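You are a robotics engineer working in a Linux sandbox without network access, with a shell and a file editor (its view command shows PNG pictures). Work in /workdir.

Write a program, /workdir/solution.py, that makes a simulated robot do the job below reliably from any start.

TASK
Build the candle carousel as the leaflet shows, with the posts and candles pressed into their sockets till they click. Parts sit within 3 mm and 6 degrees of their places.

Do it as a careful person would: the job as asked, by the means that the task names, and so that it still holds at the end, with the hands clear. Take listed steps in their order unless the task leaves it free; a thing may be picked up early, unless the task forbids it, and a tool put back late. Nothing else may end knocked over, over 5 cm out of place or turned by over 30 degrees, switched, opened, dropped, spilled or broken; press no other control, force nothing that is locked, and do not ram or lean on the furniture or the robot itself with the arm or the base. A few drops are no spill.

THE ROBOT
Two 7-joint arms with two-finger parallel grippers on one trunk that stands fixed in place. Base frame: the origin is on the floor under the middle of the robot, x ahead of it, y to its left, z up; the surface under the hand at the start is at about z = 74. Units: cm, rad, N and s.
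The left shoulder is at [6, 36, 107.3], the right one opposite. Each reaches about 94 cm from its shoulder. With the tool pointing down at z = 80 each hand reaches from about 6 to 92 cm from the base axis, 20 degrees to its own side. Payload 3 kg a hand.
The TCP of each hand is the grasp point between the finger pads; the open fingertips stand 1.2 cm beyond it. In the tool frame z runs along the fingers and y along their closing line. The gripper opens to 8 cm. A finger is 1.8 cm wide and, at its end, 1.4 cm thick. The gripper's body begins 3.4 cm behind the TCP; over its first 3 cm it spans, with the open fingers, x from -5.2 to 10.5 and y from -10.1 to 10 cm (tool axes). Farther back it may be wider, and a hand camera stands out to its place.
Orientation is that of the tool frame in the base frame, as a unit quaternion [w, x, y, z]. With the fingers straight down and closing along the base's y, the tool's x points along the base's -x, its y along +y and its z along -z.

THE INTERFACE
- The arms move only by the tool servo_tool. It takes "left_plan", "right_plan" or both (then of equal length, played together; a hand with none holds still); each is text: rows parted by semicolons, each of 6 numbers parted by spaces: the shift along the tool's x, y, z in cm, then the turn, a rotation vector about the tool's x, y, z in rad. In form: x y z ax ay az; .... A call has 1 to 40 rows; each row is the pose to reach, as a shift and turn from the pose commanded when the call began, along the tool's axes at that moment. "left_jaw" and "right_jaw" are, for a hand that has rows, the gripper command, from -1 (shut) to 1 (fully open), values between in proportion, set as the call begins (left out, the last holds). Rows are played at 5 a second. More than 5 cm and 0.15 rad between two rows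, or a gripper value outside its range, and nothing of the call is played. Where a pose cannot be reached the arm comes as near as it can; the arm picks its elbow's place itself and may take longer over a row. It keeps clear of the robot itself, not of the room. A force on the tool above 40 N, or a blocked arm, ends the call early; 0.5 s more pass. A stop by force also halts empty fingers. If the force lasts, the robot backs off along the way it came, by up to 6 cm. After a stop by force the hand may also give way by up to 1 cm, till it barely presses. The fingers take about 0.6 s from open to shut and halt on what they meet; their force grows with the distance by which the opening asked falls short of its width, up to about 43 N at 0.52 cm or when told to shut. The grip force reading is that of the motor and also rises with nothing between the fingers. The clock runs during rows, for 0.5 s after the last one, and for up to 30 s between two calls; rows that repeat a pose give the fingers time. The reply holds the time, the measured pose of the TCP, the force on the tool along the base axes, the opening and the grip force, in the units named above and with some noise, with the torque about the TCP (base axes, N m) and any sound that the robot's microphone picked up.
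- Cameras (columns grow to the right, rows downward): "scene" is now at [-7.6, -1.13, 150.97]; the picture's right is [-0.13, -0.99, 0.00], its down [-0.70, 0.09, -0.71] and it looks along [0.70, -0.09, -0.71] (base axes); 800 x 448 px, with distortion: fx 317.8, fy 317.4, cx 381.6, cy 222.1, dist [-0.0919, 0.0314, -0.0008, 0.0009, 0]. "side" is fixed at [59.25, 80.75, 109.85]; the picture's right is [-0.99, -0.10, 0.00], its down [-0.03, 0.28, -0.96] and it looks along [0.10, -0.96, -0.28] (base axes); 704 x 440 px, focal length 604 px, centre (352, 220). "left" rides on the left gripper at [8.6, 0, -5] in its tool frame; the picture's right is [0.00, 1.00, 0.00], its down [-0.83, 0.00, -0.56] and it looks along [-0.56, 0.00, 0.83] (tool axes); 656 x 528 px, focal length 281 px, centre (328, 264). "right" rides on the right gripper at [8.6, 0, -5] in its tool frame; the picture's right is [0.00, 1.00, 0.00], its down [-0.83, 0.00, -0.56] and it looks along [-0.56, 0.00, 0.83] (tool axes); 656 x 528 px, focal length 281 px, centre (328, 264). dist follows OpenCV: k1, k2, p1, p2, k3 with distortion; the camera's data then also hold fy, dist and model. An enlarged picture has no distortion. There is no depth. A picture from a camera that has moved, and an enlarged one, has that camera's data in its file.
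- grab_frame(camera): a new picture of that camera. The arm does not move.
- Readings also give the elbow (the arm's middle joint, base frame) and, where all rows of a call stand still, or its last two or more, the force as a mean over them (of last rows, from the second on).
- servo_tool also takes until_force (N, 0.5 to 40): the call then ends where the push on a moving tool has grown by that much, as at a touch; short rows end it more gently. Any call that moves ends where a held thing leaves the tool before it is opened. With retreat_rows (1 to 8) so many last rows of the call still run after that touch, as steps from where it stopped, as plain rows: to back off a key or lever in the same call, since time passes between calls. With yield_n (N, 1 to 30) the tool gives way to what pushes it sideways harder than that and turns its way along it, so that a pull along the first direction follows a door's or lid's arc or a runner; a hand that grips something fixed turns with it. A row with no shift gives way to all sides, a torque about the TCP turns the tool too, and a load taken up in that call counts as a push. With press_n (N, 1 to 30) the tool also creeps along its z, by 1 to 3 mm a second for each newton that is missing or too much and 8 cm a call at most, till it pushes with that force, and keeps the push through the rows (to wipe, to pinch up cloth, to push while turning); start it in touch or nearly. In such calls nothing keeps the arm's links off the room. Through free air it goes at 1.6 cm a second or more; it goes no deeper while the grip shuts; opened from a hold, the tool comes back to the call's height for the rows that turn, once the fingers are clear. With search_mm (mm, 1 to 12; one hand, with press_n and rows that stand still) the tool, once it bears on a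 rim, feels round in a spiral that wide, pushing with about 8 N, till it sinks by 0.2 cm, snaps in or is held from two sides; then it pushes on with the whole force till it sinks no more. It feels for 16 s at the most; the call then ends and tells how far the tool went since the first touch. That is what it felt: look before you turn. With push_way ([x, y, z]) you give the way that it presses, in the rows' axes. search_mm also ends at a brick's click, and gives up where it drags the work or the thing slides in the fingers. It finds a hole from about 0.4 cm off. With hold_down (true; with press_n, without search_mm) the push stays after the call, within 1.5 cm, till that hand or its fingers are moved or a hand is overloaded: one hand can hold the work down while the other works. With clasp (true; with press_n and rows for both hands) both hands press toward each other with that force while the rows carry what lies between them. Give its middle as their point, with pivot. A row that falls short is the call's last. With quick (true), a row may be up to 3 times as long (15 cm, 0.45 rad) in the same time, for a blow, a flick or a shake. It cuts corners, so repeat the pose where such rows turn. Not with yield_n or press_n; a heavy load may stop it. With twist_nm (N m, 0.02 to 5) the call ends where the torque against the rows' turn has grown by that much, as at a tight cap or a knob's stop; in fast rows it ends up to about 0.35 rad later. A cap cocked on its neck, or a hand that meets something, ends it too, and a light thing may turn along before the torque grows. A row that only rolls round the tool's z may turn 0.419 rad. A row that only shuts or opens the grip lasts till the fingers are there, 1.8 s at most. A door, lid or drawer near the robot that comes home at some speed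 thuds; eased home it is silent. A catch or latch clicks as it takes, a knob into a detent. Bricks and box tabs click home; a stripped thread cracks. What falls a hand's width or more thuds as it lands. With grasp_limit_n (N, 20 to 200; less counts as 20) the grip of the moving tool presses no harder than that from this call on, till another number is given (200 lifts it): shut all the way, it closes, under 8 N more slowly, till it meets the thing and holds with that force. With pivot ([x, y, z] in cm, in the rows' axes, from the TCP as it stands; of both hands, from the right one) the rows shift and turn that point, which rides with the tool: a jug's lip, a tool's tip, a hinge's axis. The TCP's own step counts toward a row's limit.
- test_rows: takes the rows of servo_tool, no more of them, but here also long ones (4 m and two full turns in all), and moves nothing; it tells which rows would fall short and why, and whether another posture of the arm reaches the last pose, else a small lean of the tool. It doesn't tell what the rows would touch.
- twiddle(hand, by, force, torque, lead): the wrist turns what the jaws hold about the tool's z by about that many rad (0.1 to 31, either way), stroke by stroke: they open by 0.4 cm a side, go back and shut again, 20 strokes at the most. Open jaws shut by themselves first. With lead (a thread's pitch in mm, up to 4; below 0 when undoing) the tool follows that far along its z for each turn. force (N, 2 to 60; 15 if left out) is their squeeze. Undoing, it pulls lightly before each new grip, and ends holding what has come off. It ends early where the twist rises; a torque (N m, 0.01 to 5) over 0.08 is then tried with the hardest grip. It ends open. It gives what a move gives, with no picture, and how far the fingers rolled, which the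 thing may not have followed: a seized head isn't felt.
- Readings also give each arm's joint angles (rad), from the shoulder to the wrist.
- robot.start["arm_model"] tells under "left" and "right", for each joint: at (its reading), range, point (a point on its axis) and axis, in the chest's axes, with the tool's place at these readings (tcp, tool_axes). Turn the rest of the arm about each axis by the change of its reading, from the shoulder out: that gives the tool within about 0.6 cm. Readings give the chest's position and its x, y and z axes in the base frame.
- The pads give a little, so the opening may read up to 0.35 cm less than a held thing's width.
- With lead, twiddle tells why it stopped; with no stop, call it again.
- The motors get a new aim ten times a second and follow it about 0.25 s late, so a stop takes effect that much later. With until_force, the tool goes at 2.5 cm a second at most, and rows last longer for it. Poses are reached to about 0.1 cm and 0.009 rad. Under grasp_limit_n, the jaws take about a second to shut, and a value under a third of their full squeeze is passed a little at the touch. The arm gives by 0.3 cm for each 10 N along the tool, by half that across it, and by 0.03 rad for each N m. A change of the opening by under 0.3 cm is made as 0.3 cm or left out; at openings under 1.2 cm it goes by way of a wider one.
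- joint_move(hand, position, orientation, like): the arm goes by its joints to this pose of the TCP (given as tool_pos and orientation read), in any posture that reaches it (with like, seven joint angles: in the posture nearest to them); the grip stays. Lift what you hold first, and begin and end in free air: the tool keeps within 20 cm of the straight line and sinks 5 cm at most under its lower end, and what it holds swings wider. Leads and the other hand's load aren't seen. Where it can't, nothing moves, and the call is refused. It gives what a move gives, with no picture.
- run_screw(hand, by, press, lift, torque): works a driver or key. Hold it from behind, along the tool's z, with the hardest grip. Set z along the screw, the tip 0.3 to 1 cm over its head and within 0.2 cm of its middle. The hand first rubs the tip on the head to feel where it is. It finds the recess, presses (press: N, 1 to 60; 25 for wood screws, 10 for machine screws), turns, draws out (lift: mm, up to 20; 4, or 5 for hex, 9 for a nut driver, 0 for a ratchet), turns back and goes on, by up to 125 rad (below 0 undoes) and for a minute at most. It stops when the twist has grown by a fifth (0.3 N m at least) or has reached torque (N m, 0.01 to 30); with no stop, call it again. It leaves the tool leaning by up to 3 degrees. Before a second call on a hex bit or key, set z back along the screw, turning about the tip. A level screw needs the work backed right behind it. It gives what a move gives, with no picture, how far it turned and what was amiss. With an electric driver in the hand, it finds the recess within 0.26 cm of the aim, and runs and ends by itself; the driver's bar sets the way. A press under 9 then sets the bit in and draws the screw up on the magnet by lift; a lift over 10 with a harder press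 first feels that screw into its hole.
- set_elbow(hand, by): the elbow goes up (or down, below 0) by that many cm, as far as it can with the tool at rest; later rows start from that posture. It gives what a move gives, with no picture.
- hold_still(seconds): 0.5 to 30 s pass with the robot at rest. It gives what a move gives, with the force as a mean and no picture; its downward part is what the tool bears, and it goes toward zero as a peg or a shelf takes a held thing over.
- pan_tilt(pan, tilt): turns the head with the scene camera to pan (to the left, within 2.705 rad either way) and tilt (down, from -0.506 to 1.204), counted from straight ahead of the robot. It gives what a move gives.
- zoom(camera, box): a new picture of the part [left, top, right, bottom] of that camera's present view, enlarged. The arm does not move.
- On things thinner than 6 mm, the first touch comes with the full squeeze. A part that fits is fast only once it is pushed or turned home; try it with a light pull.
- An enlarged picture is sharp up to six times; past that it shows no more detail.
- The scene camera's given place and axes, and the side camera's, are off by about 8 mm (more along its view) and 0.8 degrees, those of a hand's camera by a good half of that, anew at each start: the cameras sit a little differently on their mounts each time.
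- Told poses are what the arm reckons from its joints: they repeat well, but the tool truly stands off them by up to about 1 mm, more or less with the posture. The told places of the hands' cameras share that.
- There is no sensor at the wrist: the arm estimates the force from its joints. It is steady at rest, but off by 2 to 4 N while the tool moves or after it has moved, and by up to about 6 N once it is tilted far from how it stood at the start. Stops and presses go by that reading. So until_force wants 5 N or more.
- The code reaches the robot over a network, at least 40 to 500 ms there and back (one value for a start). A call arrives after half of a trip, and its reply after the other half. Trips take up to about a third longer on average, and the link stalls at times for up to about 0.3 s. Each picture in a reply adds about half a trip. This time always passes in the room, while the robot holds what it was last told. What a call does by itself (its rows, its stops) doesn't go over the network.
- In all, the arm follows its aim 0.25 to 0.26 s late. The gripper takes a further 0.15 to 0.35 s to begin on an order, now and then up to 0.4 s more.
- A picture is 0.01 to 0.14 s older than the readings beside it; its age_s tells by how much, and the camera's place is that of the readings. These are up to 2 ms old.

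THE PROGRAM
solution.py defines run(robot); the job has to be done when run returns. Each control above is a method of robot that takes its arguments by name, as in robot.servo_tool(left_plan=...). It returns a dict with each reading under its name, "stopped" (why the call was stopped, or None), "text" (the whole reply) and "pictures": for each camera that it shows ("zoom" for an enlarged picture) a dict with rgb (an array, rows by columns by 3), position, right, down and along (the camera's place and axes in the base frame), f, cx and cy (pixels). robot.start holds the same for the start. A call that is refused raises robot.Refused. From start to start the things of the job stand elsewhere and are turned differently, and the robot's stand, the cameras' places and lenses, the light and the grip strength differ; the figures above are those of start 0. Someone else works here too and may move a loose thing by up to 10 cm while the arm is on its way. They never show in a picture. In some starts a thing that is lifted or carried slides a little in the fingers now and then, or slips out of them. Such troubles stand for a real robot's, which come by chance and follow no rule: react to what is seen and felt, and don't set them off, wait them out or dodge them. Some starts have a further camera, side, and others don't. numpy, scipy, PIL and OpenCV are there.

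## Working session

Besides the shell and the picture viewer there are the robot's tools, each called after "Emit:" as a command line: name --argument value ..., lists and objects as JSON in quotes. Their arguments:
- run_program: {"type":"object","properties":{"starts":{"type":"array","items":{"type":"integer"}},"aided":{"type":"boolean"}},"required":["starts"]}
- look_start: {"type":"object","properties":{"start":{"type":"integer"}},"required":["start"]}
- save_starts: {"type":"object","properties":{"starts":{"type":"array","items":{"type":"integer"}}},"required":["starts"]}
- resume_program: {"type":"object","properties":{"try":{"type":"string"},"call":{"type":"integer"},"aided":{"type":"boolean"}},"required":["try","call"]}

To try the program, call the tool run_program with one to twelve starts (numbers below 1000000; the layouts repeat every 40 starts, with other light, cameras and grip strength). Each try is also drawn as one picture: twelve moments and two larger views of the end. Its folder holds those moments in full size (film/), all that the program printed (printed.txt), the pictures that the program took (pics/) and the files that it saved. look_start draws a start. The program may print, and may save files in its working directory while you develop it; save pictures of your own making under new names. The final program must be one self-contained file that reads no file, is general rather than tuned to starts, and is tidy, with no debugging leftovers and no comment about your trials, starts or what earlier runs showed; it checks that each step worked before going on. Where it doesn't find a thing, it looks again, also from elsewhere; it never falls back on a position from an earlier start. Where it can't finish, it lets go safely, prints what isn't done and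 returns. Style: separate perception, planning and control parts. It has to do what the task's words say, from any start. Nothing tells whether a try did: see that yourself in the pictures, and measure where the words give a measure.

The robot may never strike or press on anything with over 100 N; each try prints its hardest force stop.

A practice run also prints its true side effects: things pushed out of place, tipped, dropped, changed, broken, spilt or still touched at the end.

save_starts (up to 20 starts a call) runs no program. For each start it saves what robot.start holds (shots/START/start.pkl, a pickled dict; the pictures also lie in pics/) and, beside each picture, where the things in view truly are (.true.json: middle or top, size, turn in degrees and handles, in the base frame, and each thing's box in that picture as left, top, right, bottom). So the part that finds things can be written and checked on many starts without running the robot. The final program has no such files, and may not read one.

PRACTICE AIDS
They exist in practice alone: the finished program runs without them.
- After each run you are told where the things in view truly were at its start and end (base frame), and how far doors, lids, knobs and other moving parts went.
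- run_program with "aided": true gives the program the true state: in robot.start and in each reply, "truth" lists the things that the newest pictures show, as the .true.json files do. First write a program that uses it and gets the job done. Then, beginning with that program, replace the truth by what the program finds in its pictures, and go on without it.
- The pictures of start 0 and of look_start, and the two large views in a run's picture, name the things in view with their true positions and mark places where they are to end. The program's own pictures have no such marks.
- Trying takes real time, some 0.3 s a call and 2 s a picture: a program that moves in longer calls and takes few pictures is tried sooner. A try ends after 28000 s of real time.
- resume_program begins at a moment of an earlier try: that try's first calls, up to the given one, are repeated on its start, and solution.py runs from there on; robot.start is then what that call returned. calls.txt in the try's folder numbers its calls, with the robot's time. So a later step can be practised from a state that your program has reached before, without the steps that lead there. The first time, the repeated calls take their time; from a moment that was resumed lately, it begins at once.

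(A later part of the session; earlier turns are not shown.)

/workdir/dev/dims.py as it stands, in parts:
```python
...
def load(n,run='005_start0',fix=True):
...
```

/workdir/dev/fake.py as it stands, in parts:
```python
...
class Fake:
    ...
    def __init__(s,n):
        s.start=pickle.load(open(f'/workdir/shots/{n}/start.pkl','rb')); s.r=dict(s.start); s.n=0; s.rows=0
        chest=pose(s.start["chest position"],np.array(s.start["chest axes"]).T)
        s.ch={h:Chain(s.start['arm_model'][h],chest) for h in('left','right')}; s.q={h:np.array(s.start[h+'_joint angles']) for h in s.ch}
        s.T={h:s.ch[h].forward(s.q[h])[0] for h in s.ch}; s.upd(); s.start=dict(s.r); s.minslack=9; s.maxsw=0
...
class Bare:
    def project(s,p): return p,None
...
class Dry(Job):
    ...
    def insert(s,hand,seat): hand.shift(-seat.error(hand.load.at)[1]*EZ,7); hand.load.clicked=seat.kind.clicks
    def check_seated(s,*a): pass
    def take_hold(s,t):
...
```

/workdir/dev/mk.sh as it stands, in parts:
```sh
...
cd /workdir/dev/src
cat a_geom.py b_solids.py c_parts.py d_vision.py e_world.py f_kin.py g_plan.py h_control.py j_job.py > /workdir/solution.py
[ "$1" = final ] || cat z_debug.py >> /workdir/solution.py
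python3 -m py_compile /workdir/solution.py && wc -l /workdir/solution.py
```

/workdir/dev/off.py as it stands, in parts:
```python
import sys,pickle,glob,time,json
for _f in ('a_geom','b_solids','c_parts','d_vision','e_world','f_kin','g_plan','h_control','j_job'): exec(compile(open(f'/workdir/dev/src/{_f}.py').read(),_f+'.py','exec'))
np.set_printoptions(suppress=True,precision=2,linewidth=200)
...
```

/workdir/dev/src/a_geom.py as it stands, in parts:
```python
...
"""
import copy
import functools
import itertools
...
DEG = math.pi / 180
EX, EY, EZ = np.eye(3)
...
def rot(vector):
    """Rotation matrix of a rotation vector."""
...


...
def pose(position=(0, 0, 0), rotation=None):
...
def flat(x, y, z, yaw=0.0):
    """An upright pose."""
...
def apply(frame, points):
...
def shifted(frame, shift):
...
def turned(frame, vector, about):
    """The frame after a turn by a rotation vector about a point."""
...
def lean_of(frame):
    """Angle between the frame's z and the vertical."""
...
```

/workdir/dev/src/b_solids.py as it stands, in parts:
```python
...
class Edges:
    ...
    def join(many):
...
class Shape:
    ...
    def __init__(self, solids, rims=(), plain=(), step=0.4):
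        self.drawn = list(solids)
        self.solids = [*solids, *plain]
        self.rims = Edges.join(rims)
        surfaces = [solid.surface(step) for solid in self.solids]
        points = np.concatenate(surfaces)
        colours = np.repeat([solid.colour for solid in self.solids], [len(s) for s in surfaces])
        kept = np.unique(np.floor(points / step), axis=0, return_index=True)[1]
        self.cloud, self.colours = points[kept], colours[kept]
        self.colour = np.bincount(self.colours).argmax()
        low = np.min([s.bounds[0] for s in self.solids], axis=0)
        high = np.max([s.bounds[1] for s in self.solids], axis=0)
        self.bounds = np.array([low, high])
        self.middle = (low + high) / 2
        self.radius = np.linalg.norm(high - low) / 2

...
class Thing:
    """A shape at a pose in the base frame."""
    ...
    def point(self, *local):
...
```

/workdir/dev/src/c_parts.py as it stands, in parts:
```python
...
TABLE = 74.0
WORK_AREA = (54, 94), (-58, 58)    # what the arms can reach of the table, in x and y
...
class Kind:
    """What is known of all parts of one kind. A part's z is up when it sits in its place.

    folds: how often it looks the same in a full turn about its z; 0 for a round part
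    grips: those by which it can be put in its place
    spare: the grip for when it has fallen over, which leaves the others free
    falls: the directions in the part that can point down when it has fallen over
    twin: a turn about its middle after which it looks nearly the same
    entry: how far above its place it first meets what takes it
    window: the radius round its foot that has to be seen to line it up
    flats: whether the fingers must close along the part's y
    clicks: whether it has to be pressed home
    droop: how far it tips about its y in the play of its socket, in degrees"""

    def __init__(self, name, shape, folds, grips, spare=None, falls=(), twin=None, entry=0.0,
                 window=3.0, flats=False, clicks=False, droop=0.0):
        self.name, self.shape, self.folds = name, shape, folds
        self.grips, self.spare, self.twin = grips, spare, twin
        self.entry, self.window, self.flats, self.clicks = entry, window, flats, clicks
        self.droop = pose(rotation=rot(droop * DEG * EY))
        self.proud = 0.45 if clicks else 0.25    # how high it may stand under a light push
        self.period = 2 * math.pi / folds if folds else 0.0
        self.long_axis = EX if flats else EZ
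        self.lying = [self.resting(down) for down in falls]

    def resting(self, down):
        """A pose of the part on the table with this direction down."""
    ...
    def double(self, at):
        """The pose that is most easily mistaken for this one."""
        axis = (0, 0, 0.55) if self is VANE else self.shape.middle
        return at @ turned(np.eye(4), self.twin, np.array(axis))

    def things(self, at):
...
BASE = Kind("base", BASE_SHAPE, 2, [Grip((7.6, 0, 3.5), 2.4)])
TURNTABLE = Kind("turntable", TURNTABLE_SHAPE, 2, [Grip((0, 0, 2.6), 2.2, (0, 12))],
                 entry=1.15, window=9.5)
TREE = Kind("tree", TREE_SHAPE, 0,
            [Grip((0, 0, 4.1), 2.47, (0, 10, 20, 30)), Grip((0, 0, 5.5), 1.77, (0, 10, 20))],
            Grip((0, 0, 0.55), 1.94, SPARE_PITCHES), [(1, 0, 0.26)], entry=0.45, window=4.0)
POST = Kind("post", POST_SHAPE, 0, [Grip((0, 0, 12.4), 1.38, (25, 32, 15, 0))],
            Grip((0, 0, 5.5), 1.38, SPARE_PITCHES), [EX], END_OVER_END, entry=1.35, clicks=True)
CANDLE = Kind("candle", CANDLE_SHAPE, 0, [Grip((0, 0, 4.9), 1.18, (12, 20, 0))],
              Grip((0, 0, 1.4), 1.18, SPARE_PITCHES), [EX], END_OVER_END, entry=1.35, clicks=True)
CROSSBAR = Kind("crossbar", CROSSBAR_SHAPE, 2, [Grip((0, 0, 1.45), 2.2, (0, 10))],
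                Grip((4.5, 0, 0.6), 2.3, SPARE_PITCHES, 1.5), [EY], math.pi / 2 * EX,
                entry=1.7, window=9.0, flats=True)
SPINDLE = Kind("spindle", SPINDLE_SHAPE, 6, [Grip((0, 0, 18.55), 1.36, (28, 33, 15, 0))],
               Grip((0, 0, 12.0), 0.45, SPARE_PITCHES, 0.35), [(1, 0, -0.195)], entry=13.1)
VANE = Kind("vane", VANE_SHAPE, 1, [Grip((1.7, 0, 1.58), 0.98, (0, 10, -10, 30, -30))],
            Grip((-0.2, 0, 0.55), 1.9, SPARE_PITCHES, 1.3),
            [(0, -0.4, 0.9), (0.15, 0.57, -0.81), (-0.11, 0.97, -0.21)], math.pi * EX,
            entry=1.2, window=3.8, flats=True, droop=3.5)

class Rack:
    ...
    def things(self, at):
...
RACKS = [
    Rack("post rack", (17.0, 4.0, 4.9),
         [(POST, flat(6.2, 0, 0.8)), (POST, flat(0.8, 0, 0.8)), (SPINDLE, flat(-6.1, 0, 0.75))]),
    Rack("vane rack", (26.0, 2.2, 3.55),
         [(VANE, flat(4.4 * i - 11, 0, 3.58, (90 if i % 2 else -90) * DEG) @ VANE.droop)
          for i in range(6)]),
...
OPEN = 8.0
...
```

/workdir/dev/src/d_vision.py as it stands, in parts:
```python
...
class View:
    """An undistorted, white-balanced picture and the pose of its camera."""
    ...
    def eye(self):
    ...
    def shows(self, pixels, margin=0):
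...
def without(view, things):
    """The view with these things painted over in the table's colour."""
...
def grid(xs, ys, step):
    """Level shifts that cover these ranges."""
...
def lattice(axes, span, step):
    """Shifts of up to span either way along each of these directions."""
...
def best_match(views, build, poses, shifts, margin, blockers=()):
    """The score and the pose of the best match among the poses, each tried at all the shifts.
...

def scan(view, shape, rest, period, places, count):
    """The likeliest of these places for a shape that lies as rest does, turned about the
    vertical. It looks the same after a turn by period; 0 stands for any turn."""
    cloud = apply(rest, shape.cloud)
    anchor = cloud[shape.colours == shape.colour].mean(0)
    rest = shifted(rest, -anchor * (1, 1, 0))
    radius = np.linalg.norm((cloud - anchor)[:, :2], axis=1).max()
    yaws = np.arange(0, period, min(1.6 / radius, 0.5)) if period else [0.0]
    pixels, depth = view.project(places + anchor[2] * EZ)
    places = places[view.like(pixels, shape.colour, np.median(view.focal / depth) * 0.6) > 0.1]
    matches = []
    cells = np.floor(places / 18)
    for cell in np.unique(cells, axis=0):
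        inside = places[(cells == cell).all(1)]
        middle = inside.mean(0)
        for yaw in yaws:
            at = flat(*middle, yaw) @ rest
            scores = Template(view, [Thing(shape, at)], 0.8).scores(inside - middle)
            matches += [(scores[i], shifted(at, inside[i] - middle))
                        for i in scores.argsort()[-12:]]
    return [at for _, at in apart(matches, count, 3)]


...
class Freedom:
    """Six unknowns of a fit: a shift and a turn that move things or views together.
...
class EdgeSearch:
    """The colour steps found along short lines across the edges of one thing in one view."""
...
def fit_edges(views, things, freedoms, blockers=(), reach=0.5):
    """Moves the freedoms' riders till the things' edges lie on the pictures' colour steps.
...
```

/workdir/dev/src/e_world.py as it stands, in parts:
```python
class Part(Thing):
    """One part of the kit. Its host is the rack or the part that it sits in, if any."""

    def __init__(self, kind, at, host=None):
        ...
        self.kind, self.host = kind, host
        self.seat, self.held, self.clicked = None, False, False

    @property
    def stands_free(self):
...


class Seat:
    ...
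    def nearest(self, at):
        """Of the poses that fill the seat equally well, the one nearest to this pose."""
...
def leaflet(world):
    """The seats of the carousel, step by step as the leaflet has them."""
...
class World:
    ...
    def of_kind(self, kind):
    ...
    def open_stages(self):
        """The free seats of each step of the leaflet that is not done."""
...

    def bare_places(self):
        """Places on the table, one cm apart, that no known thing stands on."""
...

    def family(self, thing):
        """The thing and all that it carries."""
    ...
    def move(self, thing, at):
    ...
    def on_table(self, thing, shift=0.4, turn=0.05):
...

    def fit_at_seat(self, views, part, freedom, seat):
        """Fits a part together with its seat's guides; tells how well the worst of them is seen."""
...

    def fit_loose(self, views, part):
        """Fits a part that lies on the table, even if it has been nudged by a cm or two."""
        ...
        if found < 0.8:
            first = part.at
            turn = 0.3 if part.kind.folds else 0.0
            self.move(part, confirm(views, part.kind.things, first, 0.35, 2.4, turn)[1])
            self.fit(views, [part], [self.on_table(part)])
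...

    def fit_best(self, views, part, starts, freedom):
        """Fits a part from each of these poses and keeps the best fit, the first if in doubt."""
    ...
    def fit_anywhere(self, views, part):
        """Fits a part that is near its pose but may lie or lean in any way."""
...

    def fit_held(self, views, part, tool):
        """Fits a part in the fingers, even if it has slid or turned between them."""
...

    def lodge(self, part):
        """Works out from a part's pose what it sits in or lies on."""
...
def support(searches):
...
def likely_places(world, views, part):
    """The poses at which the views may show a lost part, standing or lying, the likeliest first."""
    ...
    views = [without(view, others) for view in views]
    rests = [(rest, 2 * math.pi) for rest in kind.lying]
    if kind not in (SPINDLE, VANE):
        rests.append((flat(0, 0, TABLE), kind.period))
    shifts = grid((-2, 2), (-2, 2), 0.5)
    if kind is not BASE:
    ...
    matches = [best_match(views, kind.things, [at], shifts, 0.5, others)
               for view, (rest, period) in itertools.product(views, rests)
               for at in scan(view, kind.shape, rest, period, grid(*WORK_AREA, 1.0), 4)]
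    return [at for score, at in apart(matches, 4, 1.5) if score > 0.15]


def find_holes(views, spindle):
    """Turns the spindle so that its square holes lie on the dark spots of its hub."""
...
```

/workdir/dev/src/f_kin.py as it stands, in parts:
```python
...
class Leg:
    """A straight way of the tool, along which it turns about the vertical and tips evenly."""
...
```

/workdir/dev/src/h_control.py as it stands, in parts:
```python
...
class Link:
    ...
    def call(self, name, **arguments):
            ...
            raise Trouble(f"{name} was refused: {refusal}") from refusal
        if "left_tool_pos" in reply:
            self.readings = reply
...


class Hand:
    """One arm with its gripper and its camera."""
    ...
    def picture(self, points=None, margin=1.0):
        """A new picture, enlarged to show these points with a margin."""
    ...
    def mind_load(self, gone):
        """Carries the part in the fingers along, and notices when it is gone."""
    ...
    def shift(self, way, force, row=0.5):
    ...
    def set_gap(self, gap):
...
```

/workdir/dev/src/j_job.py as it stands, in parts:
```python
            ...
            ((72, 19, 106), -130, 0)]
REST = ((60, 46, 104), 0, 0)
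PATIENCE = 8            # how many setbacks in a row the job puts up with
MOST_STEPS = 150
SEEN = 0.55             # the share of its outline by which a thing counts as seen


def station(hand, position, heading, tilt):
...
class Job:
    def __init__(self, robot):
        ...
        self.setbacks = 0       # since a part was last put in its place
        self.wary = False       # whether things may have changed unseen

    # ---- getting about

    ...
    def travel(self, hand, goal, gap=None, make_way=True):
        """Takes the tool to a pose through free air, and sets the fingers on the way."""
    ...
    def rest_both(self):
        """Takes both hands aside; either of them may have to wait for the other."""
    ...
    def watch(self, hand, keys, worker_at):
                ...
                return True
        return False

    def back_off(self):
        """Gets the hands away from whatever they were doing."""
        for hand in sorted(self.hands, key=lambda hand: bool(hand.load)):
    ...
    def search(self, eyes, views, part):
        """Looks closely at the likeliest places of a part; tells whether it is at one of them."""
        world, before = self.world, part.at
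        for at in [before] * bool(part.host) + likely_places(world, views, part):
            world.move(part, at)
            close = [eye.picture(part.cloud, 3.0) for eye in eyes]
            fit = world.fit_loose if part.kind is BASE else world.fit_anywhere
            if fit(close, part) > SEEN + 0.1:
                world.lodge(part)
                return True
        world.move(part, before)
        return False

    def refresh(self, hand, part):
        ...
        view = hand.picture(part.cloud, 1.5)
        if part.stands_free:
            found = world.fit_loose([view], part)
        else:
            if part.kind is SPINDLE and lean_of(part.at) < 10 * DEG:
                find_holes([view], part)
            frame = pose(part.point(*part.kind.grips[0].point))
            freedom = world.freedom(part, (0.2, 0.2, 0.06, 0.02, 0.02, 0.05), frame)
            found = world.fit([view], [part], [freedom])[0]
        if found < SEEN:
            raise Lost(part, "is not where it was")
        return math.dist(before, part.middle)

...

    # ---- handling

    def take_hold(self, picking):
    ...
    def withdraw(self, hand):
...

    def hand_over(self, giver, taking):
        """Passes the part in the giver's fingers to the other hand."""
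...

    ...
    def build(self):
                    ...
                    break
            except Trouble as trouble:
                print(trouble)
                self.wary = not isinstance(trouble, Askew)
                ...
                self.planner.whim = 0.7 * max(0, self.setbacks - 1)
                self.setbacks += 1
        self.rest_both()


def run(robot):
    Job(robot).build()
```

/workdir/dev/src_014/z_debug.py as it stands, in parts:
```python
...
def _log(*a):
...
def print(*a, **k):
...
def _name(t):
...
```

```bash
cd /workdir/dev; python3 - <<'E'
def sub(f,a,b):
    p='/workdir/dev/src/'+f; s=open(p).read(); assert s.count(a)==1,(f,a,s.count(a)); open(p,'w').write(s.replace(a,b))
sub('a_geom.py','import copy\n','import contextlib\nimport copy\n')
sub('c_parts.py','''        self.lying = [self.resting(down) for down in falls]
''','''        self.rests = [(self.resting(down), 2 * math.pi) for down in falls]
        if stands:
            self.rests.append((flat(0, 0, TABLE), self.period))
''')
sub('c_parts.py','''    twin: a turn about''','''    stands: whether it can stand upright on the table
    twin: a turn about''')
sub('c_parts.py','''window=3.0, flats=False, clicks=False, droop=0.0):''','''window=3.0, flats=False, clicks=False, stands=True, droop=0.0):''')
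sub('c_parts.py','''[(1, 0, -0.195)], entry=13.1)''','''[(1, 0, -0.195)], entry=13.1,
               stands=False)''')
sub('c_parts.py','''flats=True, droop=3.5)''','''flats=True, stands=False, droop=3.5)''')
sub('c_parts.py','''        axis = (0, 0, 0.55) if self is VANE else self.shape.middle
        return at @ turned(np.eye(4), self.twin, np.array(axis))
''','''        return at @ turned(np.eye(4), self.twin, self.shape.centre)
''')
sub('b_solids.py','''        self.colour = np.bincount(self.colours).argmax()
''','''        self.colour = np.bincount(self.colours).argmax()
        self.centre = self.cloud[self.colours == self.colour].mean(0)
''')
sub('d_vision.py','''def scan(view, shape, rest, period, places, count):
    """The likeliest of these places for a shape that lies as rest does, turned about the
    vertical. It looks the same after a turn by period; 0 stands for any turn."""
    cloud = apply(rest, shape.cloud)
    anchor = cloud[shape.colours == shape.colour].mean(0)
    rest = shifted(rest, -anchor * (1, 1, 0))
    radius = np.linalg.norm((cloud - anchor)[:, :2], axis=1).max()
    yaws = np.arange(0, period, min(1.6 / radius, 0.5)) if period else [0.0]
    pixels, depth = view.project(places + anchor[2] * EZ)
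''','''def all_round(shape, rest, period, step):
    """Poses of a shape that lies as rest does, centred on the origin and turned about it so that
    its ends move by a step. It looks the same after a turn by period; 0 stands for any turn."""
    rest = shifted(rest, -apply(rest, shape.centre) * (1, 1, 0))
    radius = np.linalg.norm(apply(rest, shape.cloud)[:, :2], axis=1).max()
    yaws = np.arange(0, period, min(step / radius, 0.3 * step)) if period else [0.0]
    return [flat(0, 0, 0, yaw) @ rest for yaw in yaws]


def scan(view, shape, rest, period, places, count):
    """The likeliest poses, among these places, of a shape that lies as rest does."""
    poses = all_round(shape, rest, period, 1.6)
    pixels, depth = view.project(places + apply(rest, shape.centre)[2] * EZ)
''')
sub('d_vision.py','''        for yaw in yaws:
            at = flat(*middle, yaw) @ rest
''','''        for at in poses:
            at = shifted(at, middle)
''')
sub('e_world.py','''    def fit_held(self''','''    def fit_resting(self, views, part):
        """Fits a part that is about at its place, whichever way it has come to rest."""
        kind, others, guess = part.kind, self.things(*self.family(part)), part.at
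        bare, place = [without(view, others) for view in views], part.point(*kind.shape.centre)
        starts = []
        for rest, period in kind.rests:
            poses = [shifted(at, place * (1, 1, 0)) for at in all_round(kind.shape, rest, period, 1)]
            at = best_match(bare, kind.things, poses, lattice([EX, EY], 2.4, 0.4), 0.5, others)[1]
            starts += [at] if kind.twin is None or kind.flats else [at, kind.double(at)]
        found = self.fit_best(views, part, starts, lambda: self.on_table(part, 0.4, 0.1))
        if found < WELL_SEEN and kind is not BASE:
            on_table, part.at = part.at, guess
            anywhere = self.fit_anywhere(views, part)
            if anywhere > found + 0.05:
                return anywhere
            part.at = on_table
        return found

    def fit_in_place(self, views, part):
        """Fits a part that sits in or on something, within its play."""
        if part.kind is SPINDLE and lean_of(part.at) < 10 * DEG:
            find_holes(views, part)
        frame = pose(part.point(*part.kind.grips[0].point))
        play = self.freedom(part, (0.2, 0.2, 0.06, 0.02, 0.02, 0.05), frame)
        return self.fit(views, [part], [play])[0]

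    def fit_held(self''')
sub('e_world.py','''    def fit_at_seat(self''','''    def anchor(self, views, *left_out):
        """Corrects the poses of views from afar by the large things that they show."""
        large = [thing for thing in self.racks + self.of_kind(BASE) if thing not in left_out]
        slack = [Freedom([0.15] * 3 + [0.004] * 3, (view, view.at)) for view in views]
        fit_edges(views, large, slack, self.things(*left_out))
        return views

    def fit_at_seat(self''')
sub('e_world.py','''class Part(Thing):''','''SEEN, WELL_SEEN = 0.55, 0.82    # shares of a thing's outline that a picture has to show


class Part(Thing):''')
sub('j_job.py','''SEEN = 0.55             # the share of its outline by which a thing counts as seen
''','')
sub('e_world.py','''        self.seat, self.held, self.clicked = None, False, False
''','''        self.seat, self.held, self.clicked = None, False, False
        self.slot = at if host else None    # where it sat in its rack
''')
sub('e_world.py','''    rests = [(rest, 2 * math.pi) for rest in kind.lying]
    if kind not in (SPINDLE, VANE):
        rests.append((flat(0, 0, TABLE), kind.period))
''','')
sub('e_world.py','''               for view, (rest, period) in itertools.product(views, rests)
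               for at in scan(view, kind.shape, rest, period, grid(*WORK_AREA, 1.0), 4)]
''','''               for view, (rest, period) in itertools.product(views, kind.rests)
               for at in scan(view, kind.shape, rest, period, grid(*WORK_AREA, 1.0), 4)]
''')
sub('j_job.py','''        world, before = self.world, part.at
        for at in [before] * bool(part.host) + likely_places(world, views, part):
            world.move(part, at)
            close = [eye.picture(part.cloud, 3.0) for eye in eyes]
            fit = world.fit_loose if part.kind is BASE else world.fit_anywhere
            if fit(close, part) > SEEN + 0.1:
                world.lodge(part)
                return True
        world.move(part, before)
        return False
''','''        world, before, fits = self.world, part.at, []
        guesses = [(world.fit_in_place, at) for at in world.homes(part)]
        guesses += [(world.fit_anywhere, before)] * bool(part.host)
        guesses += [(world.fit_resting, at) for at in likely_places(world, views, part)]
        for fit, at in guesses:
            world.move(part, at)
            close = [eye.picture(part.cloud, 3.0) for eye in eyes]
            fits.append((fit(world.anchor(close, *world.family(part)), part), part.at))
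            if fits[-1][0] > WELL_SEEN:
                break
        found, at = max(fits, key=lambda fit: fit[0], default=(0, before))
        world.move(part, at if found > SEEN + 0.1 else before)
        if found > SEEN + 0.1:
            world.lodge(part)
        return found > SEEN + 0.1
''')
sub('e_world.py','''    def bare_places(self):''','''    def homes(self, part):
        """The poses at which a lost part may still sit, or may have dropped into a hole."""
        holes = [part.slot] * (part.slot is not None)
        holes += [seat.nearest(part.at) for seats in self.open_stages()[:1] for seat in seats
                  if seat.kind is part.kind]
        return [part.at] * bool(part.host) + [at for at in holes
                                              if math.dist(at[:2, 3], part.at[:2, 3]) < 3]

    def bare_places(self):''')
sub('j_job.py','''        if part.stands_free:
            found = world.fit_loose([view], part)
        else:
            if part.kind is SPINDLE and lean_of(part.at) < 10 * DEG:
                find_holes([view], part)
            frame = pose(part.point(*part.kind.grips[0].point))
            freedom = world.freedom(part, (0.2, 0.2, 0.06, 0.02, 0.02, 0.05), frame)
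            found = world.fit([view], [part], [freedom])[0]
        if found < SEEN:
''','''        if (world.fit_in_place if part.host else world.fit_loose)([view], part) < SEEN:
''')
sub('e_world.py','''            turn = 0.3 if part.kind.folds else 0.0
''','''            turn = 0.3 if part.kind.folds or not part.stands_free else 0.0
''')
sub('j_job.py','''        else:
            return False
        return True
''','''        elif not self.inspected:
            self.inspect()
        else:
            return False
        return True
''')
sub('j_job.py','''        self.wary = False       # whether things may have changed unseen
''','''        self.wary = False       # whether things may have changed unseen
        self.inspected = False
''')
sub('j_job.py','''    # ---- handling
''','''    def inspect(self):
        """Looks the finished carousel over from both sides, and doubts the parts that it misses."""
        world, views = self.world, []
        cloud = np.vstack([part.cloud[::10] for part in world.parts])
        for hand in self.hands:
            self.travel(hand, station(hand, *INSPECTION), OPEN)
        for hand in self.hands:
            views.append(hand.picture(cloud))
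        world.anchor(views)
        for part in world.parts:
            if part.seat and not world.shows(views, part):
                part.seat = None
                self.doubted.append(part)
        self.inspected = True

    # ---- handling
''')
sub('j_job.py','''REST = (''','''INSPECTION = ((62, 26, 98), -80, 18)
REST = (''')
sub('e_world.py','''    def anchor(self''','''    def shows(self, views, part):
        """Whether the views bear out a part's pose, as far as other things do not hide it."""
        searches = [EdgeSearch(view, part, self.things(), 0) for view in views]
        searches = [search for search in searches if search.count > 20]
        return not searches or max(search.support() for search in searches) > 0.4

    def anchor(self''')
sub('j_job.py','''            except Trouble as trouble:
''','''            except SETBACKS as trouble:
''')
sub('j_job.py','''                self.setbacks += 1
        self.rest_both()
''','''                self.setbacks += 1
        self.finish()

    def finish(self):
        """Puts down what the hands still hold, takes them aside, and tells what is not done."""
        for hand in self.hands:
            for step in (self.lay_down, self.let_go):
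                with contextlib.suppress(*SETBACKS):
                    if hand.load:
                        step(hand)
        for step in (self.back_off, self.rest_both):
            with contextlib.suppress(*SETBACKS):
                step()
        left = [f"{len(seats)} x {seats[0].kind.name}" for seats in self.world.open_stages()]
        if not self.world.stages:
            print("Not done: the kit was not found, and nothing is built.")
        else:
            print("Not done: " + ", ".join(left) if left else "The carousel is built.")
''')
sub('j_job.py','''    def hand_over(self''','''    def let_go(self, hand):
        """Lowers the part in the fingers beside the work till it touches, and opens them."""
        self.rest(hand)
        hand.shift((TABLE - hand.load.cloud[:, 2].min() - 1) * EZ, 7)
        self.withdraw(hand)

    def hand_over(self''')
sub('j_job.py','''MOST_STEPS = 150
''','''MOST_STEPS = 150
SETBACKS = (Trouble, ValueError, cv2.error)    # a fit to a picture that shows too little may fail
''')
E
cat >> src/z_debug.py <<'E'

# ---- state for resuming, and injected troubles
def _state(j):
    w = j.world; al = w.things(); seats = [s for st in w.stages for s in st]
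    return dict(things=[(_name(t), t.at, al.index(t.host) if getattr(t, 'host', None) in al else None,
                         seats.index(t.seat) if getattr(t, 'seat', None) else None, getattr(t, 'clicked', 0), getattr(t, 'slot', None),
                         [r.shape for r in RACKS].index(t.shape) if t in w.racks else None) for t in al],
                hands=[(h.fix, h.white, h.aim) for h in j.hands], doubted=[al.index(p) for p in j.doubted], wary=j.wary)
def _restore(j, d, over):
    w = j.world; K = {k.name: k for k in (BASE, TURNTABLE, TREE, POST, CANDLE, CROSSBAR, SPINDLE, VANE)}; al = []
    for name, at, host, seat, clicked, slot, rack in d['things']:
        t = Thing(RACKS[rack].shape, at) if name == 'rack' else Part(K[name], at); al.append(t); (w.racks if name == 'rack' else w.parts).append(t)
    w.stages = leaflet(w); seats = [s for st in w.stages for s in st]
    for t, (name, at, host, seat, clicked, slot, rack) in zip(al, d['things']):
        if name != 'rack': t.host, t.seat, t.clicked, t.slot = None if host is None else al[host], None if seat is None else seats[seat], clicked, slot
    for h, (h.fix, h.white, h.aim) in ((h, x) for h, x in zip(j.hands, d['hands'])): pass
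    j.doubted, j.wary = [al[i] for i in d['doubted']], d['wary']
    j.overviews = [View(p, h.fix, h.white) for p, h in zip(over, j.hands)]
_adv = Job.advance
def _jadv(s):
    if s.world.parts and not any(h.load for h in s.hands):
        _pk.dump(_state(s), open(f'state_{_N[0]:03d}.pkl', 'wb')); _log('   STATE', _N[0])
        if not hasattr(s, '_o'): s._o = 1; _pk.dump([v.picture for v in s.overviews], open('over.pkl', 'wb'))
        if STOP_AFTER and _DONE and not s.doubted and all(p.seat for p in _DONE) and not INJECT: return False
    try: return _adv(s)
    except (ValueError, cv2.error):
        print(' | '.join(l.strip() for l in _tb.format_exc().split('\n') if l.strip() and '~' not in l and '^' not in l)[-420:]); raise
Job.advance = _jadv
_ji = Job.__init__
def _jinit(s, robot):
    if not RESUME:
        _pk.dump(robot.start, open('start.pkl', 'wb')); return _ji(s, robot)
    d = f'/workdir/runs/{RESUME[0]}/'
    class R: start = _pk.load(open(d + 'start.pkl', 'rb'))
    _pk.dump(R.start, open('start.pkl', 'wb'))
    _ji(s, R); link = s.hands[0].link; link.robot = robot; _N[0] = RESUME[1]
    link.readings = robot.start if 'left_tool_pos' in robot.start else robot.hold_still(seconds=0.5)
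    _N[0] += 'left_tool_pos' not in robot.start
    _restore(s, _pk.load(open(d + f'state_{RESUME[1]:03d}.pkl', 'rb')), _pk.load(open(d + 'over.pkl', 'rb')))
Job.__init__ = _jinit
_DONE = []; _RNG = np.random.default_rng()
_gl = Hand.glide
def _glide(s, leg, gap=None):
    k = s.load and s.load.kind.name
    if k in INJECT and INJECT[k][0] == 'drop' and np.linalg.norm(leg.shift[:2]) > 4:
        share = INJECT.pop(k)[1]; share = _RNG.uniform(0.05, 0.95) if share is None else share
        part = s.load; _DONE.append(part); _gl(s, Leg(leg.start, leg.at(share))); s.load = None
        s.set_gap(s.grip.width + 1.6); s.set_gap(0); s.load = part
        print('INJECT drop', k, np.round(part.middle, 1), 'gap', s.gap); s.mind_load(True)
    return _gl(s, leg, gap)
Hand.glide = _glide
_th = Job.take_hold
def _take(s, p):
    k = p.part.kind.name
    if k in INJECT and INJECT[k][0] == 'slide':
        _, along, angle = INJECT.pop(k); usual = p.hold; _DONE.append(p.part)
        p.hold = shifted(usual, along * EZ) @ pose(rotation=rot(angle * DEG * EY)); give = p.grip.give; p.grip.give = 2
        _th(s, p); p.grip.give = give; print('INJECT slide', k, along, angle)
        p.hand.hold = p.hold = usual
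        return
    _th(s, p)
Job.take_hold = _take
E
cat > cfg.py <<'E'
RESUME = None
INJECT = {}
STOP_AFTER = False
E
sed -i 's#cat z_debug.py >>#cat z_debug.py ../cfg.py >>#' mk.sh; ./mk.sh; sed -i 's/    def check_seated(s,\*a): pass/    def check_seated(s,*a): pass\n    def inspect(s):\n        for h in s.hands: s.travel(h,station(h,*INSPECTION),OPEN)\n        s.inspected=True/' fake.py; python3 fake.py 3 12; cat t1.py | head -30
```

```text
2547 /workdir/solution.py
The carousel is built.
3 calls 275 rows 1837 minslack 0.15 swivel 0.92 worst (3.72, 'vane') site [65. -6.] 47s
The carousel is built.
12 calls 271 rows 1818 minslack 0.15 swivel 0.77 worst (3.68, 'vane') site [65. -2.] 48s
exec(open('/workdir/dev/off.py').read())
def fmt(ms): return ' '.join('%.2f(%.1f %.1f %.0f)'%(sc,*at[:2,3],yaw_of(at)/DEG) for sc,at in ms)
_ap=apart
def apart(m,c,d):
    if sys._getframe(1).f_code.co_name=='find': print(' | ',fmt(_ap(m,c+1,d)),end='')
    return _ap(m,c,d)
for run in sys.argv[1:]:
    VV=loadsurvey(run); t=time.time(); w,f,m=read_table(VV); print('\n',run,m,'%.0fs'%(time.time()-t),np.array([support([EdgeSearch(v,p,w.things(),0) for v in sorted(VV[0]+VV[1],key=lambda v:-v.merit(p.cloud[::20]))[:4]]) for p in w.parts]))
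    sheet([draw(v,w.things()) for v in (VV[0][0],VV[1][0],VV[0][3])])
```

Emit:
run_program --starts '[12,13,14,15,16,17]' --aided true

```text
start 12: the program ran to its end; ended at 658 s after 295 calls; force stops 1, the hardest at 40 N; side effects: none; picture: runs/016_start12/film.png
truly, at the start (base frame, cm): carousel base middle [79.5, -5.5, 75.8], turned -94.0 degrees; carousel turntable middle [63.5, 20.2, 75.5], turned -81.0 degrees; wooden fir tree middle [74.3, 21.2, 77.1], turned 67.0 degrees; wooden fir tree middle [76.3, 15.2, 77.1], turned 123.0 degrees; carousel crossbar middle [58.4, -4.3, 74.6], turned -102.0 degrees; fan spindle middle [89.1, 12.4, 84.3], turned -90.0 degrees; fan vane middle [64.0, -38.1, 77.7], turned -90.0 degrees; fan vane middle [68.4, -28.8, 77.7], turned 90.0 degrees; fan vane middle [72.8, -38.1, 77.7], turned -90.0 degrees; fan vane middle [77.2, -28.8, 77.7], turned 90.0 degrees; fan vane middle [81.6, -38.1, 77.7], turned -90.0 degrees; fan vane middle [86.0, -28.8, 77.7], turned 90.0 degrees; carousel post middle [89.0, 24.7, 82.4], turned 90.0 degrees; carousel post middle [89.0, 19.3, 82.4], turned 90.0 degrees; small taper candle middle [70.2, 32.0, 78.3], turned 90.0 degrees; small taper candle middle [75.7, 32.0, 78.3], turned 90.0 degrees
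truly, at the end (base frame, cm): carousel base middle [63.4, 45.7, 76.8], turned 55.0 degrees; carousel turntable middle [63.6, 45.7, 79.0], turned 54.0 degrees; wooden fir tree middle [59.2, -25.3, 75.4], turned -23.0 degrees; wooden fir tree middle [71.2, -23.3, 75.3], turned 77.0 degrees; carousel crossbar middle [59.7, 39.7, 74.6], turned -91.0 degrees; fan spindle middle [89.1, 12.4, 84.3], turned -90.0 degrees; fan vane middle [64.0, -38.1, 77.7], turned -90.0 degrees; fan vane middle [68.5, -28.9, 77.7], turned 89.0 degrees; fan vane middle [72.8, -38.1, 77.7], turned -90.0 degrees; fan vane middle [77.2, -28.8, 77.7], turned 90.0 degrees; fan vane middle [81.6, -38.1, 77.7], turned -90.0 degrees; fan vane middle [86.0, -28.8, 77.7], turned 90.0 degrees; carousel post middle [59.7, 39.5, 84.9], turned -170.0 degrees; carousel post middle [68.5, 51.9, 84.2], turned 178.0 degrees; small taper candle middle [54.9, 45.9, 81.3], turned 134.0 degrees; small taper candle middle [75.7, 32.1, 78.3], turned 105.0 degrees
199 the candle does not sit right
217 the base is not where it was
227 not found: base
237 not found: base
247 not found: base
257 not found: base
267 not found: base
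277 not found: base
287 not found: base
295 Not done: 4 x candle, 1 x crossbar, 1 x spindle, 6 x vane
295 calls 295 real 496 cpu 104

start 13: the program ran to its end; ended at 931 s after 475 calls; force stops 0; side effects: none; picture: runs/016_start13/film.png
truly, at the start (base frame, cm): carousel base middle [78.2, -7.9, 75.8], turned -83.0 degrees; carousel turntable middle [64.2, 17.4, 75.5], turned -71.0 degrees; wooden fir tree middle [74.5, 24.5, 77.1], turned 87.0 degrees; wooden fir tree middle [75.4, 11.9, 77.1], turned 121.0 degrees; carousel crossbar middle [61.8, -5.4, 74.6], turned -97.0 degrees; fan spindle middle [89.1, 12.4, 84.3], turned -90.0 degrees; fan vane middle [64.0, -38.1, 77.7], turned -90.0 degrees; fan vane middle [68.4, -28.8, 77.7], turned 90.0 degrees; fan vane middle [72.8, -38.1, 77.7], turned -90.0 degrees; fan vane middle [77.2, -28.8, 77.7], turned 90.0 degrees; fan vane middle [81.6, -38.1, 77.7], turned -90.0 degrees; fan vane middle [86.0, -28.8, 77.7], turned 90.0 degrees; carousel post middle [89.0, 24.7, 82.4], turned 90.0 degrees; carousel post middle [89.0, 19.3, 82.4], turned 90.0 degrees; small taper candle middle [70.2, 32.0, 78.3], turned 90.0 degrees; small taper candle middle [75.7, 32.0, 78.3], turned 90.0 degrees
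truly, at the end (base frame, cm): carousel base middle [65.3, -2.1, 75.8], turned -35.0 degrees; carousel turntable middle [65.3, -2.1, 78.0], turned -35.0 degrees; wooden fir tree middle [63.1, -5.1, 80.3], turned -95.0 degrees; wooden fir tree middle [67.4, 0.9, 80.3], turned 58.0 degrees; carousel crossbar middle [65.4, -2.1, 90.1], turned 145.0 degrees; fan spindle middle [65.4, -2.0, 87.4], turned -96.0 degrees; fan vane middle [64.9, -8.8, 95.0], turned -96.0 degrees; fan vane middle [59.4, -4.9, 95.1], turned -156.0 degrees; fan vane middle [60.0, 1.9, 95.0], turned 144.0 degrees; fan vane middle [71.1, -6.0, 94.8], turned -36.0 degrees; fan vane middle [66.3, 4.8, 94.9], turned 84.0 degrees; fan vane middle [71.8, 0.8, 94.8], turned 24.0 degrees; carousel post middle [59.1, 2.3, 83.6], turned 70.0 degrees; carousel post middle [71.6, -6.4, 83.6], turned 86.0 degrees; small taper candle middle [65.4, 6.8, 79.5], turned 40.0 degrees; small taper candle middle [57.0, -5.2, 79.5], turned 101.0 degrees
475 The carousel is built.
475 calls 475 real 585 cpu 123

start 14: the program ran to its end; ended at 872 s after 496 calls; force stops 0; side effects: none; picture: runs/016_start14/film.png
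truly, at the start (base frame, cm): carousel base middle [80.3, -6.2, 75.8], turned -108.0 degrees; carousel turntable middle [64.1, 21.6, 75.5], turned -82.0 degrees; wooden fir tree middle [70.6, 11.7, 77.1], turned 122.0 degrees; wooden fir tree middle [77.9, 16.0, 77.1], turned 78.0 degrees; carousel crossbar middle [60.7, 0.2, 74.6], turned -105.0 degrees; fan spindle middle [89.1, 12.4, 84.3], turned -90.0 degrees; fan vane middle [64.0, -38.1, 77.7], turned -90.0 degrees; fan vane middle [68.4, -28.8, 77.7], turned 90.0 degrees; fan vane middle [72.8, -38.1, 77.7], turned -90.0 degrees; fan vane middle [77.2, -28.8, 77.7], turned 90.0 degrees; fan vane middle [81.6, -38.1, 77.7], turned -90.0 degrees; fan vane middle [86.0, -28.8, 77.7], turned 90.0 degrees; carousel post middle [89.0, 24.7, 82.4], turned 90.0 degrees; carousel post middle [89.0, 19.3, 82.4], turned 90.0 degrees; small taper candle middle [70.2, 32.0, 78.3], turned 90.0 degrees; small taper candle middle [75.7, 32.0, 78.3], turned 90.0 degrees
truly, at the end (base frame, cm): carousel base middle [65.9, -1.4, 75.8], turned -43.0 degrees; carousel turntable middle [65.9, -1.4, 78.0], turned -44.0 degrees; wooden fir tree middle [63.3, -4.0, 80.3], turned 27.0 degrees; wooden fir tree middle [68.5, 1.2, 80.3], turned 5.0 degrees; carousel crossbar middle [65.9, -1.3, 90.1], turned -43.0 degrees; fan spindle middle [65.8, -1.3, 87.4], turned -101.0 degrees; fan vane middle [64.6, -7.9, 95.0], turned -101.0 degrees; fan vane middle [59.4, -3.5, 94.9], turned -161.0 degrees; fan vane middle [71.0, -5.7, 95.0], turned -41.0 degrees; fan vane middle [60.7, 3.2, 94.9], turned 139.0 degrees; fan vane middle [67.1, 5.5, 94.9], turned 79.0 degrees; fan vane middle [72.3, 1.0, 94.9], turned 19.0 degrees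; carousel post middle [60.3, 3.8, 83.6], turned 92.0 degrees; carousel post middle [71.4, -6.5, 83.6], turned 77.0 degrees; small taper candle middle [67.2, 7.4, 79.5], turned 32.0 degrees; small taper candle middle [57.3, -3.3, 79.5], turned 92.0 degrees
79 the tree is not where it was
496 The carousel is built.
496 calls 496 real 584 cpu 136

start 15: the program ran to its end; ended at 904 s after 486 calls; force stops 0; side effects: none; picture: runs/016_start15/film.png
truly, at the start (base frame, cm): carousel base middle [78.2, -9.7, 75.8], turned -85.0 degrees; carousel turntable middle [63.9, 13.9, 75.5], turned -68.0 degrees; wooden fir tree middle [82.9, 21.7, 77.1], turned 100.0 degrees; wooden fir tree middle [79.7, 10.7, 77.1], turned 62.0 degrees; carousel crossbar middle [61.4, -5.9, 74.6], turned -94.0 degrees; fan spindle middle [89.1, 12.4, 84.3], turned -90.0 degrees; fan vane middle [64.0, -38.1, 77.7], turned -90.0 degrees; fan vane middle [68.4, -28.8, 77.7], turned 90.0 degrees; fan vane middle [72.8, -38.1, 77.7], turned -90.0 degrees; fan vane middle [77.2, -28.8, 77.7], turned 90.0 degrees; fan vane middle [81.6, -38.1, 77.7], turned -90.0 degrees; fan vane middle [86.0, -28.8, 77.7], turned 90.0 degrees; carousel post middle [89.0, 24.7, 82.4], turned 90.0 degrees; carousel post middle [89.0, 19.3, 82.4], turned 90.0 degrees; small taper candle middle [70.2, 32.0, 78.3], turned 90.0 degrees; small taper candle middle [75.7, 32.0, 78.3], turned 90.0 degrees
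truly, at the end (base frame, cm): carousel base middle [64.9, -5.2, 75.8], turned -34.0 degrees; carousel turntable middle [64.9, -5.2, 78.0], turned -32.0 degrees; wooden fir tree middle [66.9, -2.1, 80.3], turned 8.0 degrees; wooden fir tree middle [62.9, -8.3, 80.3], turned -58.0 degrees; carousel crossbar middle [65.0, -5.1, 90.1], turned 146.0 degrees; fan spindle middle [65.0, -5.1, 87.4], turned -96.0 degrees; fan vane middle [64.4, -11.9, 95.0], turned -96.0 degrees; fan vane middle [58.9, -7.8, 95.0], turned -156.0 degrees; fan vane middle [59.6, -1.0, 95.0], turned 144.0 degrees; fan vane middle [70.6, -9.2, 94.9], turned -36.0 degrees; fan vane middle [65.9, 1.7, 94.9], turned 84.0 degrees; fan vane middle [71.4, -2.4, 94.9], turned 24.0 degrees; carousel post middle [58.6, -1.0, 83.6], turned 87.0 degrees; carousel post middle [71.3, -9.4, 83.6], turned 86.0 degrees; small taper candle middle [64.8, 3.7, 79.5], turned 41.0 degrees; small taper candle middle [56.7, -8.5, 79.5], turned 101.0 degrees
486 The carousel is built.
486 calls 486 real 576 cpu 122

start 16: the program ran to its end; ended at 876 s after 519 calls; force stops 0; side effects: none; picture: runs/016_start16/film.png
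truly, at the start (base frame, cm): carousel base middle [77.1, -8.6, 75.8], turned -84.0 degrees; carousel turntable middle [67.2, 20.2, 75.5], turned -88.0 degrees; wooden fir tree middle [78.3, 24.8, 77.1], turned 78.0 degrees; wooden fir tree middle [64.3, 10.9, 77.1], turned 60.0 degrees; carousel crossbar middle [59.9, -11.4, 74.6], turned -74.0 degrees; fan spindle middle [89.1, 12.4, 84.3], turned -90.0 degrees; fan vane middle [64.0, -38.1, 77.7], turned -90.0 degrees; fan vane middle [68.4, -28.9, 77.7], turned 90.0 degrees; fan vane middle [72.8, -38.1, 77.7], turned -90.0 degrees; fan vane middle [77.2, -28.9, 77.7], turned 90.0 degrees; fan vane middle [81.6, -38.1, 77.7], turned -90.0 degrees; fan vane middle [86.0, -28.9, 77.7], turned 90.0 degrees; carousel post middle [89.0, 24.7, 82.4], turned 90.0 degrees; carousel post middle [89.0, 19.3, 82.4], turned 90.0 degrees; small taper candle middle [70.2, 32.0, 78.3], turned 90.0 degrees; small taper candle middle [75.7, 32.0, 78.3], turned 90.0 degrees
truly, at the end (base frame, cm): carousel base middle [66.2, -3.6, 75.8], turned -43.0 degrees; carousel turntable middle [66.2, -3.6, 78.0], turned -42.0 degrees; wooden fir tree middle [68.7, -0.9, 80.3], turned -20.0 degrees; wooden fir tree middle [63.7, -6.3, 80.3], turned 8.0 degrees; carousel crossbar middle [66.3, -3.6, 90.1], turned 137.0 degrees; fan spindle middle [66.3, -3.6, 87.4], turned -103.0 degrees; fan vane middle [64.9, -10.3, 94.9], turned -103.0 degrees; fan vane middle [59.9, -5.6, 95.1], turned -163.0 degrees; fan vane middle [71.5, -8.3, 94.8], turned -43.0 degrees; fan vane middle [61.5, 1.1, 95.1], turned 137.0 degrees; fan vane middle [68.1, 3.0, 94.9], turned 77.0 degrees; fan vane middle [73.0, -1.7, 94.8], turned 17.0 degrees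; carousel post middle [71.8, -8.8, 83.6], turned 92.0 degrees; carousel post middle [60.7, 1.5, 83.6], turned 108.0 degrees; small taper candle middle [57.6, -5.6, 79.5], turned 108.0 degrees; small taper candle middle [67.5, 5.1, 79.5], turned -13.0 degrees
111 the tree is not where it was
519 The carousel is built.
519 calls 519 real 592 cpu 126

start 17: the program ran to its end; ended at 852 s after 467 calls; force stops 0; side effects: none; picture: runs/016_start17/film.png
truly, at the start (base frame, cm): carousel base middle [80.1, -8.9, 75.8], turned -104.0 degrees; carousel turntable middle [65.1, 17.1, 75.5], turned -63.0 degrees; wooden fir tree middle [79.0, 21.6, 77.1], turned 71.0 degrees; wooden fir tree middle [78.7, 11.9, 77.1], turned 67.0 degrees; carousel crossbar middle [60.9, -10.1, 74.6], turned -112.0 degrees; fan spindle middle [89.1, 12.4, 84.3], turned -90.0 degrees; fan vane middle [64.0, -38.1, 77.7], turned -90.0 degrees; fan vane middle [68.4, -28.8, 77.7], turned 90.0 degrees; fan vane middle [72.8, -38.1, 77.7], turned -90.0 degrees; fan vane middle [77.2, -28.8, 77.7], turned 90.0 degrees; fan vane middle [81.6, -38.1, 77.7], turned -90.0 degrees; fan vane middle [86.0, -28.8, 77.7], turned 90.0 degrees; carousel post middle [89.0, 24.7, 82.4], turned 90.0 degrees; carousel post middle [89.0, 19.3, 82.4], turned 90.0 degrees; small taper candle middle [70.2, 32.0, 78.3], turned 90.0 degrees; small taper candle middle [75.7, 32.0, 78.3], turned 90.0 degrees
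truly, at the end (base frame, cm): carousel base middle [65.9, -1.4, 75.8], turned -42.0 degrees; carousel turntable middle [65.8, -1.5, 78.0], turned -43.0 degrees; wooden fir tree middle [68.3, 1.2, 80.3], turned -12.0 degrees; wooden fir tree middle [63.3, -4.2, 80.3], turned -55.0 degrees; carousel crossbar middle [66.0, -1.4, 90.1], turned 138.0 degrees; fan spindle middle [66.0, -1.5, 87.4], turned -103.0 degrees; fan vane middle [64.6, -8.1, 95.0], turned -103.0 degrees; fan vane middle [59.6, -3.4, 95.1], turned -163.0 degrees; fan vane middle [71.1, -6.0, 94.9], turned -43.0 degrees; fan vane middle [61.1, 3.2, 95.0], turned 137.0 degrees; fan vane middle [67.6, 5.3, 94.9], turned 77.0 degrees; fan vane middle [72.6, 0.6, 94.8], turned 17.0 degrees; carousel post middle [71.5, -6.6, 83.6], turned 91.0 degrees; carousel post middle [60.3, 3.7, 83.6], turned 93.0 degrees; small taper candle middle [67.1, 7.3, 79.5], turned 33.0 degrees; small taper candle middle [57.2, -3.4, 79.5], turned 92.0 degrees
467 The carousel is built.
467 calls 467 real 553 cpu 118
```

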